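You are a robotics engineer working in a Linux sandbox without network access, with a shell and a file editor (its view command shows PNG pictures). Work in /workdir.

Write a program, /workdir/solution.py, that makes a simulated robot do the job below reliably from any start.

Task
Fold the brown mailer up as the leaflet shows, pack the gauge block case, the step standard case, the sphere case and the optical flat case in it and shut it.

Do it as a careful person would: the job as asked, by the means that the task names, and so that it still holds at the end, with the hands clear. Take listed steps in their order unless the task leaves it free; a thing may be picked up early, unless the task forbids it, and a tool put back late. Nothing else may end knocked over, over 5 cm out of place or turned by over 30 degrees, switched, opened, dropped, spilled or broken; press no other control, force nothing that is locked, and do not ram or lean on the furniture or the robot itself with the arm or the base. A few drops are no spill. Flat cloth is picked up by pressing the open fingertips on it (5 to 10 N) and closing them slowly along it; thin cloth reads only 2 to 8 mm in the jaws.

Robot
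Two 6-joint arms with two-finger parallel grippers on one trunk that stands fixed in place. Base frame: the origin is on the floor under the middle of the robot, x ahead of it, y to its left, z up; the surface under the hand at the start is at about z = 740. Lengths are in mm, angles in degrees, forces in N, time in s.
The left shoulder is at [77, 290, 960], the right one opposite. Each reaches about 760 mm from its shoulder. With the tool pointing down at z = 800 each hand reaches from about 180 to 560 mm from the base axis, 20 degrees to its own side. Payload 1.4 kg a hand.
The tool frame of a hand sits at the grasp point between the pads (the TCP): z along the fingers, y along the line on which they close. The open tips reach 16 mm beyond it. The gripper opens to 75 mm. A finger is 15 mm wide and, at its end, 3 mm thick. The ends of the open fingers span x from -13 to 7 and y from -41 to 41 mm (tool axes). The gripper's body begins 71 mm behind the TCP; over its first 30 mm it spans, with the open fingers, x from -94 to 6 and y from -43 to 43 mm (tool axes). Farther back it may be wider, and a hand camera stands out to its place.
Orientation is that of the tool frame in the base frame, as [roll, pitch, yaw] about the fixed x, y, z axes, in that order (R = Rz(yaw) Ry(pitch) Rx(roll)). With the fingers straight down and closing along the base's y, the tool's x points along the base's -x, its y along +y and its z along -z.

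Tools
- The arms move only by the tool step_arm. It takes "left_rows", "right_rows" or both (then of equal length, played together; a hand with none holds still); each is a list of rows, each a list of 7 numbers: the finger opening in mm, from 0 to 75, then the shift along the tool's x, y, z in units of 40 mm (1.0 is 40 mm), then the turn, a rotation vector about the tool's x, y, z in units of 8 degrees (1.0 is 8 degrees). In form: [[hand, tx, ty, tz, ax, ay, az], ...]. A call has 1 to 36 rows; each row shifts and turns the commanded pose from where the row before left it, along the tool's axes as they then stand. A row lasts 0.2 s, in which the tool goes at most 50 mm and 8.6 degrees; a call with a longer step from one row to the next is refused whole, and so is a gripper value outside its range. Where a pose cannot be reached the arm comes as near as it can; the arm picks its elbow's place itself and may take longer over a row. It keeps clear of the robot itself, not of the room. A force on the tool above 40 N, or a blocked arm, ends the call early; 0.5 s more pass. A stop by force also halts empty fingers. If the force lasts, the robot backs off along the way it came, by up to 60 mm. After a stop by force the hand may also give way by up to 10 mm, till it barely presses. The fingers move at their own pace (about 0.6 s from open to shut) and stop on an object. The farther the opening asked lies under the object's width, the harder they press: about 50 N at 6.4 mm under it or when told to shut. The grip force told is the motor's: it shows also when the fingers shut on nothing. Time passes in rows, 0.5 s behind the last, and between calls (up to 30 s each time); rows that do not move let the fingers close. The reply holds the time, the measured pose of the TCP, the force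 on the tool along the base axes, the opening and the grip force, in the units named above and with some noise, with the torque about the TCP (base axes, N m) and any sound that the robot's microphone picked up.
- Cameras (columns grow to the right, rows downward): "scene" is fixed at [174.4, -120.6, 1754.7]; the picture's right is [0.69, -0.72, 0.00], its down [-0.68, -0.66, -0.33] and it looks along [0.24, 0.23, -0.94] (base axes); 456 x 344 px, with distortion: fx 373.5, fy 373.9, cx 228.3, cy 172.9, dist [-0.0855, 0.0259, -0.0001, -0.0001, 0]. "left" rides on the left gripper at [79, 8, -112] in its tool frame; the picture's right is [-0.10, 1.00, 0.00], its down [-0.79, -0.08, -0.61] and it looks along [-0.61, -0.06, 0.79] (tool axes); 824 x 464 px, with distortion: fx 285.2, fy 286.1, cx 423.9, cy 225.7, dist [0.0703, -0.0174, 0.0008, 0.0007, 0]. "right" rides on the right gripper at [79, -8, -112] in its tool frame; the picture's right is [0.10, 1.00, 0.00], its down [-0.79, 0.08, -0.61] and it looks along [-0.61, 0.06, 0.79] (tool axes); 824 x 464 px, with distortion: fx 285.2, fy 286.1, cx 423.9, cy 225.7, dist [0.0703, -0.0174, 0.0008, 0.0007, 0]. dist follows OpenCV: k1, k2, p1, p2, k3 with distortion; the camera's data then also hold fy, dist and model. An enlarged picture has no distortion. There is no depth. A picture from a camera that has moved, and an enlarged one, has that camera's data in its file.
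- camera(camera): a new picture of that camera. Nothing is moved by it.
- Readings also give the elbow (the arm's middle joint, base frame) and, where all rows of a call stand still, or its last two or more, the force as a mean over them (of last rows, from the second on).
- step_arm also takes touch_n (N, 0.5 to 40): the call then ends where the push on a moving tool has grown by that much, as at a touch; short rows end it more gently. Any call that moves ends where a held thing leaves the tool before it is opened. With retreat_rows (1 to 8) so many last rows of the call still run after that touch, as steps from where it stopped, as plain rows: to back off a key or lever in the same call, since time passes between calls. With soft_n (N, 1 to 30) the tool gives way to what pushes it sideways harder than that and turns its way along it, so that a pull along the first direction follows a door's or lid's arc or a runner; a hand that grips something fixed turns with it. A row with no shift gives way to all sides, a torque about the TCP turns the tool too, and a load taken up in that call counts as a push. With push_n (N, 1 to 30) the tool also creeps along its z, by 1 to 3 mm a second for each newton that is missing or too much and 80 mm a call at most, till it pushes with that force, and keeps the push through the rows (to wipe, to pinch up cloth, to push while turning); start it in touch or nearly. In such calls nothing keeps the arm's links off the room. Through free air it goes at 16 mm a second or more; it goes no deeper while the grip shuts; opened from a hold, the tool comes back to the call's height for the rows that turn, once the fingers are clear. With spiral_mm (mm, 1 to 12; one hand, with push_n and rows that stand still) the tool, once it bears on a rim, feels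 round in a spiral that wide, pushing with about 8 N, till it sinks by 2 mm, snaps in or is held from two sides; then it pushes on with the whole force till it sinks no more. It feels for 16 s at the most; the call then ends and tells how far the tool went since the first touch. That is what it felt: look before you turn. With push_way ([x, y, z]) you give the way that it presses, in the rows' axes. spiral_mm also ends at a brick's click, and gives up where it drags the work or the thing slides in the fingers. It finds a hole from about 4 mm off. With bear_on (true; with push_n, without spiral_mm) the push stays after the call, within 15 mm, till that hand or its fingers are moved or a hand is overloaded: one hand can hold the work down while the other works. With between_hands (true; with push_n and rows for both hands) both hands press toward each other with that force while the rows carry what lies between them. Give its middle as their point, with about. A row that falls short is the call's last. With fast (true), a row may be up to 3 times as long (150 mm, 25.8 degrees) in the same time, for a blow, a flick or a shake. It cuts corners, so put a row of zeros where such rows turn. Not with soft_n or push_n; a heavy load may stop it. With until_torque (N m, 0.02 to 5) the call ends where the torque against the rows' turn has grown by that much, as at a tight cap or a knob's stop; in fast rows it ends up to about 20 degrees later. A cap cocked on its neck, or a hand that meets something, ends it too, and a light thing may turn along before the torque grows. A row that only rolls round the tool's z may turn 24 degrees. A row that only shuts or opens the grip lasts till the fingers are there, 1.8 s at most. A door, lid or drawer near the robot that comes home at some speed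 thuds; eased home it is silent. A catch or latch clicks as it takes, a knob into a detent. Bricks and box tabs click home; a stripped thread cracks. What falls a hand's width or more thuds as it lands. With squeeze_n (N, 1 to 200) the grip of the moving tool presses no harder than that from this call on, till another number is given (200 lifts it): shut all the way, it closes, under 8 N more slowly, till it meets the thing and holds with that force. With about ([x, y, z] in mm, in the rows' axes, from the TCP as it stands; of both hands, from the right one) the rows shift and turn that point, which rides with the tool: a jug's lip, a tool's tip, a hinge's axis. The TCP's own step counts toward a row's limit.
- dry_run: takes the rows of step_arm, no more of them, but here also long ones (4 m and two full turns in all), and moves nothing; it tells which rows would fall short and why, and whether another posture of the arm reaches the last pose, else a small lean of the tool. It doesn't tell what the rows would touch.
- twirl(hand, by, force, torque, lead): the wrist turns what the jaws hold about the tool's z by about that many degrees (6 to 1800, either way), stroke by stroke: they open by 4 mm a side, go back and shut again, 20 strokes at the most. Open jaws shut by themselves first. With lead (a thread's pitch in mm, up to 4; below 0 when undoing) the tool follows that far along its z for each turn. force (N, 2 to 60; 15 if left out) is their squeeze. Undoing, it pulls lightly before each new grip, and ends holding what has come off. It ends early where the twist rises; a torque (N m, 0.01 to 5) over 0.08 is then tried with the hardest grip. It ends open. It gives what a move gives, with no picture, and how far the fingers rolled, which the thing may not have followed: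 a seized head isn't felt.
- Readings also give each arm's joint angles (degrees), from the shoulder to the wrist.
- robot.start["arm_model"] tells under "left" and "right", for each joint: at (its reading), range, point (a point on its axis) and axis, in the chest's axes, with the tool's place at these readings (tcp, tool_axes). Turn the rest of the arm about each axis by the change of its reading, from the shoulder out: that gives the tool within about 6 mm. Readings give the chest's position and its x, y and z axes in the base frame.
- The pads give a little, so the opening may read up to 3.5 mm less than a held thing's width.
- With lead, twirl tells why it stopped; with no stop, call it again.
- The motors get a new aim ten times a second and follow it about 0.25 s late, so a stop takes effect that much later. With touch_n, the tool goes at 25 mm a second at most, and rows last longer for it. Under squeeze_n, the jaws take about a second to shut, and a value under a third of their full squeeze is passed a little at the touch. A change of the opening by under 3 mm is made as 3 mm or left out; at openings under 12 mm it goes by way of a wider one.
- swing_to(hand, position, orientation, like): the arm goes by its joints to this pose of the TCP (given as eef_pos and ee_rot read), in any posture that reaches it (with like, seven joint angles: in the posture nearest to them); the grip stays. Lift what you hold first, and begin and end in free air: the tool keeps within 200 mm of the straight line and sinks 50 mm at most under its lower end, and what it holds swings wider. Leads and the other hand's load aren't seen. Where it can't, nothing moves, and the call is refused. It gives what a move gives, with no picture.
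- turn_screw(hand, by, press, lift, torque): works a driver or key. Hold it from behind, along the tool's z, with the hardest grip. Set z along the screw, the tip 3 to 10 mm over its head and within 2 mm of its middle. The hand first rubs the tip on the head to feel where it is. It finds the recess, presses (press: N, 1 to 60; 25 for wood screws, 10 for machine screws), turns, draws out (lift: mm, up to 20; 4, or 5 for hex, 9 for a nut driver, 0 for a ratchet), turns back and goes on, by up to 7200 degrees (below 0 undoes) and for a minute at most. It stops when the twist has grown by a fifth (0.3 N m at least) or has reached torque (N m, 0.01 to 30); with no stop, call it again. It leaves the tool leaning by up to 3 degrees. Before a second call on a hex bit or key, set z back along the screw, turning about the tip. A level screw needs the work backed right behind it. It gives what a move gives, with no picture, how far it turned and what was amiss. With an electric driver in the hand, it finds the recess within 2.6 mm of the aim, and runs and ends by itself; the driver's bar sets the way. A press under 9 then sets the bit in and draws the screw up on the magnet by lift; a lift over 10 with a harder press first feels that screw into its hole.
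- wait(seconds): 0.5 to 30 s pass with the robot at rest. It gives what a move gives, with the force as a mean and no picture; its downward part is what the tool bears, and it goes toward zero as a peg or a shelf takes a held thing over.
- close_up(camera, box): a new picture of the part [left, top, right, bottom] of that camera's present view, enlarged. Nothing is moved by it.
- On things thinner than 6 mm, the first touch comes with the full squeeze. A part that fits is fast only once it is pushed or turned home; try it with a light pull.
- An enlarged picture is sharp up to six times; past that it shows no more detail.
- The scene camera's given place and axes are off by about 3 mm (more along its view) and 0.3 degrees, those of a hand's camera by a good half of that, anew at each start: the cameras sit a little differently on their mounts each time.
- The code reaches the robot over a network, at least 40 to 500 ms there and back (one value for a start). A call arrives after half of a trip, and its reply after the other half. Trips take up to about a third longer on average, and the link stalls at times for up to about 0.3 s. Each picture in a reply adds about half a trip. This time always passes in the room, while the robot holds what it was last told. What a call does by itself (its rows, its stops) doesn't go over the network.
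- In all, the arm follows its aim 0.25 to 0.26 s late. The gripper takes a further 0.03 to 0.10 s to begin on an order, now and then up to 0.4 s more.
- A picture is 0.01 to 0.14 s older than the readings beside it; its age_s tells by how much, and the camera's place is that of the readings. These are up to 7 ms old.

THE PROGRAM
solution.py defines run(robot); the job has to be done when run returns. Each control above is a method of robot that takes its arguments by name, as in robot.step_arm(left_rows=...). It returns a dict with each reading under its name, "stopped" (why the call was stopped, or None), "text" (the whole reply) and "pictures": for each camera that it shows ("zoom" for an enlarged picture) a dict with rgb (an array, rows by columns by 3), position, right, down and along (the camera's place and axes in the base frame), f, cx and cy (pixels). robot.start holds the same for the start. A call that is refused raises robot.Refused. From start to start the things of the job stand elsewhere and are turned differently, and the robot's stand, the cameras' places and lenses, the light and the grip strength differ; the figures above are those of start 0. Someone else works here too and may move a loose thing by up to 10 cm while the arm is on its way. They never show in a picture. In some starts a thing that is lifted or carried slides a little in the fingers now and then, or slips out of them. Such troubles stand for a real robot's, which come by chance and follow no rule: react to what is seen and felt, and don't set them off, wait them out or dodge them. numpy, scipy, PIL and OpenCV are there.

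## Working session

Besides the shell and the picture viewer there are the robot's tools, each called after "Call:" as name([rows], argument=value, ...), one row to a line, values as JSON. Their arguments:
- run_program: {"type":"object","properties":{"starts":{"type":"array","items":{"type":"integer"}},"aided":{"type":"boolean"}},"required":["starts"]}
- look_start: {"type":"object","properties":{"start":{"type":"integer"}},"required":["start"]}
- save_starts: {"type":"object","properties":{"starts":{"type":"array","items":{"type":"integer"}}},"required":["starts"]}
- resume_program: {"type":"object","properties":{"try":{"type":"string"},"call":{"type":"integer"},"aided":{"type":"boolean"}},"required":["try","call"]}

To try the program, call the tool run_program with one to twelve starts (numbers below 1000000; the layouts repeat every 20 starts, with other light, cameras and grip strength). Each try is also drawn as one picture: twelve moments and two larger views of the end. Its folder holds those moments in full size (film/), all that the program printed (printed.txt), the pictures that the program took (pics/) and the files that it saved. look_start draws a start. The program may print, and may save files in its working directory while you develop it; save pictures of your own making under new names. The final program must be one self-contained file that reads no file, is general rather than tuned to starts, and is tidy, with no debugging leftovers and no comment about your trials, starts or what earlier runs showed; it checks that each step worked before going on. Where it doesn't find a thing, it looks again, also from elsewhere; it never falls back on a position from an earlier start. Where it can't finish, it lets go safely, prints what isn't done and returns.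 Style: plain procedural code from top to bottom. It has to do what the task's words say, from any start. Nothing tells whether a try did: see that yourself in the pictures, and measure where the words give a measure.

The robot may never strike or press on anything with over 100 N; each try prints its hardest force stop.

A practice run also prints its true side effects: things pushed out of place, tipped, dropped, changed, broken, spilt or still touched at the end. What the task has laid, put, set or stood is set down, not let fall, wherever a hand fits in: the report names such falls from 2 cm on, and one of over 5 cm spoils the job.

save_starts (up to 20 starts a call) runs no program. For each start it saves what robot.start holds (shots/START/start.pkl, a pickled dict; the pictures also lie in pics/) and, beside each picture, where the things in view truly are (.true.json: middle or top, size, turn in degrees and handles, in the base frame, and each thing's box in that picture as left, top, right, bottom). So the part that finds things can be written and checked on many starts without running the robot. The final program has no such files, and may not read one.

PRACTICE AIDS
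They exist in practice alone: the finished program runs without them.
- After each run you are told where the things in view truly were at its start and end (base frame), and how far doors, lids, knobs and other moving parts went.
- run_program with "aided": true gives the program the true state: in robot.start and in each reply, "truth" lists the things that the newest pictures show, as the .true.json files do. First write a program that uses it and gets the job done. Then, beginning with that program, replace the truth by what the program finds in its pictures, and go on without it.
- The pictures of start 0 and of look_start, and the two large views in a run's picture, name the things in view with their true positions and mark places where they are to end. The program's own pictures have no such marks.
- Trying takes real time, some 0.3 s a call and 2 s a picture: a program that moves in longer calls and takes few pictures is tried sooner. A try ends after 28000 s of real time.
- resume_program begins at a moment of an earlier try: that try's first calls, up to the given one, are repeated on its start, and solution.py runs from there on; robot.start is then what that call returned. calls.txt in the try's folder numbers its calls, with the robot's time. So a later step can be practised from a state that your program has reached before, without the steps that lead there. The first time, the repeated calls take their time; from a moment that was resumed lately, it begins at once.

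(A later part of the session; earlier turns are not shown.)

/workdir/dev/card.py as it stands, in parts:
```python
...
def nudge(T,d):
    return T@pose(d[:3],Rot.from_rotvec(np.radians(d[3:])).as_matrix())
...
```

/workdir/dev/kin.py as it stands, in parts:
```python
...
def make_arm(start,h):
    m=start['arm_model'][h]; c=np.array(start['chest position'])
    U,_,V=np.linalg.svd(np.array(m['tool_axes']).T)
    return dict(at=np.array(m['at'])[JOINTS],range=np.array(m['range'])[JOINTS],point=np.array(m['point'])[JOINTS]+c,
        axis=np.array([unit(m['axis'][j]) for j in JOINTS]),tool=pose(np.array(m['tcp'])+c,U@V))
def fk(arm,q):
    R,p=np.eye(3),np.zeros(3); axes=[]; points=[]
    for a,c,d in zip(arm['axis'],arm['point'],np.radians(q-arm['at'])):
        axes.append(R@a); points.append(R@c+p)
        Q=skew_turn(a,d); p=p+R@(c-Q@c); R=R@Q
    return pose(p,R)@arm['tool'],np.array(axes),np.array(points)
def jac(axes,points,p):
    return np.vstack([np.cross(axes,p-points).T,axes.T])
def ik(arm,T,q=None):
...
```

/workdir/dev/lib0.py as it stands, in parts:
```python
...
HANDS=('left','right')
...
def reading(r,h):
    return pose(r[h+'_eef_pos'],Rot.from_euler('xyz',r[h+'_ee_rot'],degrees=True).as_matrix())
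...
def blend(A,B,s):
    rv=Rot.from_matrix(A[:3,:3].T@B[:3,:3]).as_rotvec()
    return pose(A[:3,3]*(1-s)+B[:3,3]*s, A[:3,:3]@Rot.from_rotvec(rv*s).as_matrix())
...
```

```bash
cd /workdir; cat > dev/calib2.py <<'EOF'
import sys
exec(open('dev/lib0.py').read()); exec(open('dev/kin.py').read()); exec(open('dev/card.py').read())
from scipy.optimize import least_squares
np.set_printoptions(precision=2,suppress=True,linewidth=220)
allout=pickle.load(open('dev/calib_fit.pkl','rb'))
def grav(arm,q):
    T,ax,pt=fk(arm,q)
    ms=[(1,(pt[1]+pt[2])/2,1.2),(2,(pt[2]+pt[3])/2,1.0),(3,pt[4],0.45),(4,pt[5],0.35),(5,(T@[-44,0,-85,1])[:3],0.7)]
    return np.array([sum(np.cross(c-pt[j],[0,0,-9.81*m])@ax[j] for k,c,m in ms if k>=j) for j in range(6)])/1000
sel={'joint':range(0,6),'tool':range(6,12),'base':range(12,18),'sag':range(18,22),'play':range(22,24),'gain':range(24,30),'fric':range(30,36),'toolp':range(6,9),'mail':[12,13,17]}
for combo in (['joint','mail'],['joint','toolp','mail'],['joint','tool','mail'],['joint','tool','base'],['joint','tool','mail','sag'],['joint','tool','mail','sag','play'],['joint','tool','mail','sag','play','gain'],['joint','tool','mail','sag','play','fric']):
  print(combo); idx=[i for k in combo for i in sel[k]]
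  for s,(st,M,out) in allout.items():
   for h in HANDS:
    arm=make_arm(st,h); D=[o for o in out if o[0]==h and o[5]>80]
    Q=[ik(arm,d[2],d[1])[0] for d in D]; G=[grav(arm,q) for q in Q]; Qc=[ik(arm,d[7],d[1])[0] for d in D]
    def res(y):
        x=np.zeros(36); x[idx]=y; R=[]
        for d,q,g,qc in zip(D,Q,G,Qc):
            dq=x[:6]+np.r_[0,x[18:22]*g[1:5]*[.1,.1,1,1],0]+np.r_[0,0,0,x[22:24]*np.tanh(g[3:5]/0.05),0]+x[24:30]*(q-[35,40,80,50,90,0])/100+x[30:36]*np.sign(qc-q)
            T=nudge(fk(arm,q+dq)[0],x[6:12]); E=np.linalg.inv(T)@nudge(M,x[12:18])@d[4]@np.linalg.inv(d[3])
            R.append(np.r_[E[:3,3],np.degrees(Rot.from_matrix(E[:3,:3]).as_rotvec())*3])
        return np.r_[np.ravel(R),y*0.05]
    o=least_squares(res,np.zeros(len(idx)),loss='soft_l1',f_scale=1.0,max_nfev=12); r=o.fun[:-len(idx)].reshape(-1,6)
    print('  ',s,h[0],'rms',np.sqrt((r[:,:3]**2).sum(1).mean()).round(2),(np.sqrt((r[:,3:]**2).sum(1).mean())/3).round(2),o.x if len(combo) in (4,5) and 'sag' in combo else '')
EOF
python3 dev/calib2.py
```

```text
['joint', 'mail']
   0 l rms 2.81 0.43 
   0 r rms 2.55 0.37 
   3 l rms 2.17 0.33 
   3 r rms 1.71 0.34 
   7 l rms 2.39 0.45 
   7 r rms 2.28 0.52 
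['joint', 'toolp', 'mail']
   0 l rms 2.25 0.44 
   0 r rms 1.95 0.36 
   3 l rms 1.39 0.34 
   3 r rms 1.6 0.34 
   7 l rms 2.09 0.45 
   7 r rms 2.24 0.52 
['joint', 'tool', 'mail']
   0 l rms 2.15 0.4 
   0 r rms 1.85 0.34 
   3 l rms 1.29 0.22 
   3 r rms 1.56 0.3 
   7 l rms 2.07 0.46 
   7 r rms 2.23 0.53 
['joint', 'tool', 'base']
   0 l rms 1.17 0.24 
   0 r rms 1.51 0.28 
   3 l rms 1.06 0.22 
   3 r rms 1.19 0.24 
   7 l rms 1.29 0.27 
   7 r rms 1.27 0.29 
['joint', 'tool', 'mail', 'sag']
   0 l rms 2.05 0.37 [ 0.85  0.52 -1.64 -2.69  0.78 -0.12  1.32  0.41 -3.22 -0.28 -0.25 -0.16  6.56 -4.53 -1.33 -0.25  3.14  0.02 -0.11]
   0 r rms 1.61 0.29 [ 1.63 -0.8   0.01 -2.63  2.44 -1.23  2.34  0.06 -0.25  0.19 -0.25 -1.29  2.47  2.09  0.48  0.42  0.98  0.52  0.24]
   3 l rms 1.13 0.2 [ 0.81 -0.23 -0.28 -0.96  0.95 -2.51 -0.19  2.69 -1.52 -0.42 -0.15  0.43  0.11  0.2  -0.88  0.16  1.17  0.29  0.7 ]
   3 r rms 1.49 0.27 [-1.11 -0.44 -0.35  1.71 -0.27  0.89 -1.13  0.22  2.63  0.   -0.28  0.73 -4.08 -5.14 -1.03  0.36  2.54  0.24  0.51]
   7 l rms 1.9 0.43 [ 0.49 -1.01  0.76 -0.36  3.12  0.92 -1.25 -0.2  -0.85  0.06 -0.07 -0.78 -1.51  4.4   0.62  0.68  0.98  0.42  0.35]
   7 r rms 1.97 0.52 [-0.82 -0.44  0.64  0.93  1.66  2.3  -0.51  1.32  0.95  0.14  0.05  1.27 -5.32 -2.66 -0.96  0.27  0.98  0.57  0.32]
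['joint', 'tool', 'mail', 'sag', 'play']
   0 l rms 2.04 0.35 [ 0.85  0.59 -2.02 -2.65  0.85 -0.08  1.05  0.33 -3.   -0.24 -0.29 -0.18  6.89 -4.77 -1.28 -0.28  3.71 -0.17  1.78  0.14 -0.36]
   0 r rms 1.59 0.29 [ 1.63 -0.76 -0.07 -2.66  2.43 -1.26  2.38 -0.   -0.31  0.21 -0.25 -1.26  2.45  2.06  0.49  0.4   1.13  0.35  0.33  0.15 -0.02]
   3 l rms 1.11 0.19 [ 0.81 -0.2  -0.38 -0.99  0.96 -2.5  -0.25  2.66 -1.52 -0.4  -0.17  0.45  0.19  0.17 -0.89  0.16  1.29  0.18  1.22  0.1  -0.11]
   3 r rms 1.48 0.27 [-1.11 -0.43 -0.36  1.43 -0.26  0.89 -1.12  0.22  2.63  0.   -0.27  0.73 -4.09 -5.14 -1.03  0.36  2.55  0.24  0.69  0.28 -0.03]
   7 l rms 1.88 0.42 [ 0.5  -0.99  0.55 -0.37  3.15  0.91 -1.18 -0.15 -0.77  0.05 -0.04 -0.79 -1.48  4.3   0.61  0.67  1.34  0.29  1.53  0.08 -0.21]
   7 r rms 1.94 0.51 [-0.83 -0.31  0.5   0.96  1.6   2.25 -0.62  1.19  0.89  0.19  0.06  1.33 -5.03 -2.5  -0.98  0.19  1.14  0.37  1.24  0.15 -0.19]
['joint', 'tool', 'mail', 'sag', 'play', 'gain']
   0 l rms 1.9 0.35 
   0 r rms 1.18 0.32 
   3 l rms 0.85 0.18 
   3 r rms 1.32 0.27 
   7 l rms 1.65 0.42 
   7 r rms 1.51 0.51 
['joint', 'tool', 'mail', 'sag', 'play', 'fric']
   0 l rms 1.88 0.32 
   0 r rms 1.48 0.29 
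   3 l rms 1.01 0.18 
   3 r rms 1.45 0.26 
   7 l rms 1.64 0.39 
   7 r rms 1.79 0.46 
```

```bash
cd /workdir; python3 - <<'EOF'
s=open('dev/calib2.py').read()
import re
a=s.index('for combo in'); b=s.index('\n',a)
s=s[:a]+"for combo in (['joint','tool','base','sag'],['joint','tool','base','sag','fric'],['joint','tool','base','sag','gain'],['joint','tool','base','sag','play']):"+s[b:]
s=s.replace("o.x if len(combo) in (4,5) and 'sag' in combo else ''","o.x[:22] if len(combo)==4 else o.x[18:]")
open('dev/calib2.py','w').write(s)
EOF
python3 dev/calib2.py
```

```text
['joint', 'tool', 'base', 'sag']
   0 l rms 0.99 0.18 [ 0.25  0.58 -0.62 -1.77  0.04 -0.12  1.16  0.48 -2.9  -0.06 -0.27 -0.25  2.17 -1.48 -3.8  -0.13  1.7  -0.85  0.53  0.07  0.43  0.74]
   0 r rms 1.2 0.19 [ 1.42 -0.52  0.24 -2.    2.13 -1.3   2.05 -0.25 -1.13  0.05 -0.27 -1.1  -0.48 -0.77 -3.32 -0.36  1.11  0.27  0.79 -0.05  0.57  0.76]
   3 l rms 0.91 0.18 [ 0.76 -0.37 -0.1  -0.1   0.95 -2.48 -0.4   2.68 -2.75 -0.37 -0.1   0.41 -2.44  1.09  1.38  0.14  0.65 -0.8   0.6  -0.23  0.34  0.72]
   3 r rms 1.06 0.18 [-1.38 -0.36  0.66  2.3  -0.74  0.82 -1.43 -0.12  1.84 -0.11 -0.31  0.92 -6.11 -7.9  -1.86 -0.2   0.99 -1.26  0.62  0.08  0.49  0.85]
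   7 l rms 1.06 0.22 [-0.32 -0.    0.9   0.21  2.18  0.79 -1.11  0.04 -1.73  0.1  -0.17 -0.83 -2.54  6.94 -2.3   0.47  1.34  1.2   0.76 -0.62  0.59  0.45]
   7 r rms 0.99 0.2 [-1.33  0.55  0.39  1.72  1.    2.18 -0.77  0.83 -0.53 -0.26 -0.    1.54 -9.34 -4.48 -4.15  0.3   1.97 -1.42  0.72  0.15  0.57  0.81]
['joint', 'tool', 'base', 'sag', 'fric']
   0 l rms 0.92 0.17 [ 0.68 -0.11  0.43  0.82 -0.05 -0.03 -0.04  0.01 -0.03 -0.02]
   0 r rms 1.11 0.19 [ 0.68  0.2   0.53  0.63 -0.06  0.02  0.03  0.04 -0.05 -0.07]
   3 l rms 0.8 0.17 [ 0.53 -0.25  0.36  0.76 -0.06  0.01 -0.03 -0.02  0.03 -0.02]
   3 r rms 0.95 0.15 [ 0.52 -0.62  0.48  1.08 -0.07 -0.02  0.03  0.01  0.02 -0.06]
   7 l rms 0.77 0.22 [ 0.69 -0.67  0.6   0.43 -0.12 -0.01  0.01  0.01 -0.02 -0.02]
   7 r rms 0.9 0.16 [ 0.92 -0.12  0.6   0.75 -0.07 -0.06 -0.    0.03 -0.03 -0.07]
['joint', 'tool', 'base', 'sag', 'gain']
   0 l rms 0.93 0.17 [-0.03  0.1   0.29 -3.33 -0.24  0.01 -0.54 -0.53 -4.57 -0.13]
   0 r rms 0.99 0.2 [-0.18  0.02  0.49 -2.17 -0.65  0.23 -0.57 -0.28 -3.29 -0.17]
   3 l rms 0.83 0.16 [-0.17 -0.2   0.24  1.37 -0.4   0.17 -0.57 -0.42  0.77 -0.15]
   3 r rms 0.99 0.17 [-0.19  0.02  0.56  0.93 -0.21  0.32 -0.46 -0.09  0.1  -0.26]
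   7 l rms 1.0 0.2 [ 0.33 -0.72  0.57  1.56 -0.52 -0.13 -0.36 -0.15  1.3  -0.12]
   7 r rms 0.78 0.18 [-1.61  1.21  0.33 -4.17 -0.35  1.76 -0.89 -0.77 -5.51 -0.24]
['joint', 'tool', 'base', 'sag', 'play']
   0 l rms 0.99 0.17 [0.54 0.16 0.37 0.69 0.06 0.01]
   0 r rms 1.16 0.18 [ 0.8   0.03  0.39  0.87  0.16 -0.02]
   3 l rms 0.9 0.17 [ 0.61 -0.13  0.2   0.79  0.14 -0.01]
   3 r rms 1.06 0.18 [0.62 0.07 0.49 0.72 0.91 0.03]
   7 l rms 1.05 0.22 [ 0.78 -0.48  0.51  0.88  0.06 -0.08]
   7 r rms 0.94 0.19 [0.71 0.24 0.39 0.77 0.13 0.01]
```

```bash
cd /workdir
cat > dev/calib3.py <<'EOF'
import sys
exec(open('dev/lib0.py').read()); exec(open('dev/kin.py').read()); exec(open('dev/card.py').read())
np.set_printoptions(precision=2,suppress=True,linewidth=220)
allout=pickle.load(open('dev/calib_fit.pkl','rb'))
for s,(st,M,out) in allout.items():
   for h in HANDS:
    arm=make_arm(st,h); D=[o for o in out if o[0]==h]
    Q=np.array([ik(arm,d[2],d[1])[0] for d in D]); Qc=np.array([ik(arm,d[7],d[1])[0] for d in D])
    E=(Qc-Q)[1:]; sg=np.sign(np.diff(Qc,axis=0))
    f=(E*sg).mean(0)
    print(s,h,'mean',E.mean(0),'lag',f,'resid sd',(E-sg*f).std(0),'abs max',np.abs(E).max(0))
    if s==0 and h=='left':
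        for e,g in zip(E,np.diff(Qc,axis=0)): print('    ',e,g.round())
EOF
python3 dev/calib3.py
```

```text
0 left mean [-0.19  0.28 -0.41  0.25 -0.22 -0.14] lag [0.05 0.59 0.51 0.07 0.25 0.14] resid sd [0.26 0.31 0.59 0.46 0.17 0.28] abs max [0.73 1.46 2.57 1.34 0.58 0.72]
     [ 0.22  0.3  -0.29  0.36  0.36  0.39] [ 13.  10. -28.  -1.  23. 130.]
     [-0.16 -0.17  0.17  0.27 -0.26 -0.35] [ -9.  -7.  20.   8. -22. -62.]
     [-0.03  0.51 -0.67  0.57  0.31  0.48] [ 29.   4. -18.  12.  30.  50.]
     [-0.3  -0.33 -0.01 -0.03 -0.39 -0.04] [ -6. -11.  22. -41. -21. -73.]
     [-0.15 -0.47 -0.1   0.32 -0.31  0.09] [ 0. -5.  9. 26. 20. 96.]
     [-0.16  0.4  -0.36  0.2  -0.58 -0.37] [ -6.  15. -35.   1. -14. -65.]
     [-0.73 -0.89  1.24 -0.7  -0.02 -0.72] [ -4. -33.  52. -15.   1. -38.]
     [-0.37  0.92 -0.5  -0.33 -0.39 -0.43] [  5.  16. -27.   1. -35.   1.]
     [-0.3   1.14 -0.93 -0.03 -0.23 -0.1 ] [-1.  9. -8. -2. -0. 19.]
     [-0.18 -0.23  0.16  0.01  0.17 -0.21] [ -2. -11.  11.  21.  26. -41.]
     [-0.07  0.98 -0.62  0.09 -0.27  0.29] [-31.   6.  -3. -29. -18.  69.]
     [-0.22  0.74 -1.54  0.97  0.04  0.15] [ 24.  32. -51.  38.  14.  49.]
     [-0.44 -0.65  0.41  0.32 -0.44 -0.72] [ -3. -48.  77. -37. -15. -94.]
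     [-0.45  0.74 -1.55  0.9  -0.36 -0.03] [-13.  33. -62.  27.  -1.  38.]
     [-0.47  0.46 -0.63  0.17  0.06 -0.27] [ 21.   0.  11. -19.  15.   8.]
     [ 0.31 -0.12  0.08 -0.18 -0.47  0.04] [-22. -16.  15.  12.  -7. -14.]
     [-0.36  0.4  -0.69  0.61 -0.24 -0.37] [32.  7.  1. -2. 14. 37.]
     [ 0.15 -0.08  0.15 -0.39 -0.56 -0.16] [-27.  -9.   4. -19. -10. -87.]
     [ 0.24  1.11 -0.58  0.68 -0.45  0.16] [  4.  42. -56.  48. -12.  40.]
     [-0.11 -0.33  0.3   0.11 -0.49 -0.43] [ -6. -26.  42. -13.  -3. -41.]
     [-0.33  1.46 -2.57  1.34 -0.11 -0.31] [ 18.  18. -32.  -3.  30.   7.]
0 right mean [-0.02 -0.07 -0.11  0.16 -0.1  -0.03] lag [0.17 0.36 0.09 0.1  0.3  0.28] resid sd [0.14 0.42 0.68 0.42 0.19 0.22] abs max [0.38 1.2  1.78 0.89 0.72 0.62]
3 left mean [-0.    0.71 -1.09  0.61 -0.03 -0.02] lag [ 0.11  0.42  0.64 -0.01  0.24  0.22] resid sd [0.18 0.44 0.76 0.58 0.18 0.18] abs max [0.59 2.1  3.71 2.01 0.51 0.6 ]
3 right mean [-0.02 -0.2   0.37 -0.32 -0.09 -0.02] lag [ 0.06  0.36 -0.07 -0.03  0.2   0.23] resid sd [0.12 0.41 0.75 0.54 0.23 0.11] abs max [0.28 0.98 2.07 1.15 0.61 0.47]
7 left mean [ 0.05  0.09 -0.05 -0.05 -0.1  -0.04] lag [0.12 0.34 0.24 0.22 0.14 0.16] resid sd [0.09 0.23 0.36 0.27 0.2  0.16] abs max [0.3  0.95 1.5  0.79 0.42 0.39]
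7 right mean [-0.1  -0.03 -0.01  0.11 -0.05 -0.17] lag [0.07 0.34 0.13 0.11 0.17 0.18] resid sd [0.14 0.25 0.15 0.17 0.25 0.2 ] abs max [0.3  0.69 0.45 0.5  0.75 0.65]
```

```bash
cd /workdir; cat > dev/calib3.py <<'EOF'
import sys
exec(open('dev/lib0.py').read()); exec(open('dev/kin.py').read()); exec(open('dev/card.py').read())
from scipy.optimize import least_squares
np.set_printoptions(precision=2,suppress=True,linewidth=220)
allout=pickle.load(open('dev/calib_fit.pkl','rb'))
def grav(arm,q):
    T,ax,pt=fk(arm,q)
    ms=[(1,(pt[1]+pt[2])/2,1.2),(2,(pt[2]+pt[3])/2,1.0),(3,pt[4],0.45),(4,pt[5],0.35),(5,(T@[-44,0,-85,1])[:3],0.7)]
    return np.array([sum(np.cross(c-pt[j],[0,0,-9.81*m])@ax[j] for k,c,m in ms if k>=j) for j in range(6)])/1000
for s,(st,M,out) in allout.items():
   for h in HANDS:
    arm=make_arm(st,h); D=[o for o in out if o[0]==h]; T0=reading(st,h)
    Qc=np.array([ik(arm,d[7],d[1])[0] for d in D])
    Qb=np.array([ik(arm,blend(b[7],a[7],0.2),b[1])[0] for a,b in zip(D,D[1:])])
    sg=np.tanh((Qc[1:]-Qb)/0.5); G=np.array([grav(arm,q) for q in Qc[1:]])
    Js=[]
    for q in Qc[1:]:
        T,a,p=fk(arm,q); Js.append(jac(a,p,T[:3,3]))
    for use in (range(12),range(16)):
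        def res(y):
            x=np.zeros(16); x[list(use)]=y; R=[]
            for d,g,sn,J in zip(D[1:],G,sg,Js):
                Tc=nudge(T0,x[:6])@np.linalg.inv(T0)@d[7]
                e=J@np.radians(-x[6:12]*sn+np.r_[0,x[12:16]*g[1:5]*[.1,.1,1,1],0])
                R.append(np.r_[Tc[:3,3]+e[:3]-d[2][:3,3],3*np.degrees(Rot.from_matrix(Tc[:3,:3]@d[2][:3,:3].T).as_rotvec()+e[3:])])
            return np.r_[np.ravel(R),y*0.1]
        o=least_squares(res,np.zeros(len(use))); r=o.fun[:-len(use)].reshape(-1,6); r0=res(0*o.x)[:-len(use)].reshape(-1,6)
        print(s,h[0],'raw %.2f'%np.sqrt((r0[:,:3]**2).sum(1).mean()),'rms',np.sqrt((r[:,:3]**2).sum(1).mean()).round(2),o.x)
    print('    start',st[h+'_eef_pos'],st[h+'_ee_rot'])
EOF
python3 dev/calib3.py
```

```text
0 l raw 3.65 rms 2.93 [ 1.14 -0.63  0.28 -0.11 -0.09  0.02 -0.02  0.39  0.29  0.1   0.31  0.14]
0 l raw 3.65 rms 2.78 [ 2.12  0.09  2.71 -0.34  0.24  0.03  0.    0.35  0.21 -0.    0.33  0.17 -0.05 -1.32  0.75 -0.64]
    start [306.6, 128.7, 1003.3] [180.0, -0.5, 179.8]
0 r raw 3.33 rms 2.34 [ 0.25 -0.07  0.72  0.05 -0.19  0.01  0.16  0.31  0.13  0.13  0.26  0.28]
0 r raw 3.33 rms 1.95 [-1.33  1.2   2.63  0.27  0.14  0.02  0.14  0.25  0.21  0.21  0.22  0.29 -0.78  1.2  -0.42  0.16]
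    start [306.8, -132.5, 982.3] [179.9, -0.2, 179.8]
3 l raw 3.18 rms 1.67 [ 2.28  0.82  0.67 -0.03 -0.11 -0.07  0.14  0.32  0.23  0.2   0.32  0.23]
3 l raw 3.18 rms 1.54 [ 2.9   1.12  2.5  -0.23  0.5  -0.06  0.16  0.29  0.26  0.21  0.24  0.25 -0.37 -0.57 -0.08  0.22]
    start [305.3, 252.7, 1003.6] [179.4, 0.0, -179.9]
3 r raw 3.06 rms 2.4 [-0.23  0.55 -0.11  0.24  0.02 -0.01  0.04  0.32  0.16  0.24  0.21  0.26]
3 r raw 3.06 rms 2.3 [ 0.32  0.05  1.41  0.33  0.09 -0.01  0.05  0.31  0.12  0.17  0.23  0.27  0.04 -0.95  0.6  -0.26]
    start [269.7, -43.8, 983.5] [-180.0, 0.0, -179.9]
7 l raw 1.74 rms 0.9 [ 0.21  0.49 -0.29 -0.06  0.01 -0.07  0.1   0.33  0.19  0.13  0.24  0.18]
7 l raw 1.74 rms 0.88 [ 0.28  0.56 -0.62 -0.   -0.06 -0.07  0.1   0.35  0.19  0.11  0.24  0.18  0.13 -0.1   0.08 -0.01]
    start [360.0, 162.8, 950.5] [179.7, 0.0, 179.9]
7 r raw 2.51 rms 1.24 [ 0.38  0.51  0.25 -0.07 -0.12  0.08  0.1   0.36  0.19  0.15  0.26  0.19]
7 r raw 2.51 rms 1.2 [ 0.6   0.23  1.49  0.1   0.03  0.09  0.11  0.35  0.21  0.13  0.3   0.2  -0.2  -0.24  0.12 -0.36]
    start [312.0, -116.3, 951.0] [179.7, -0.2, -179.8]
```

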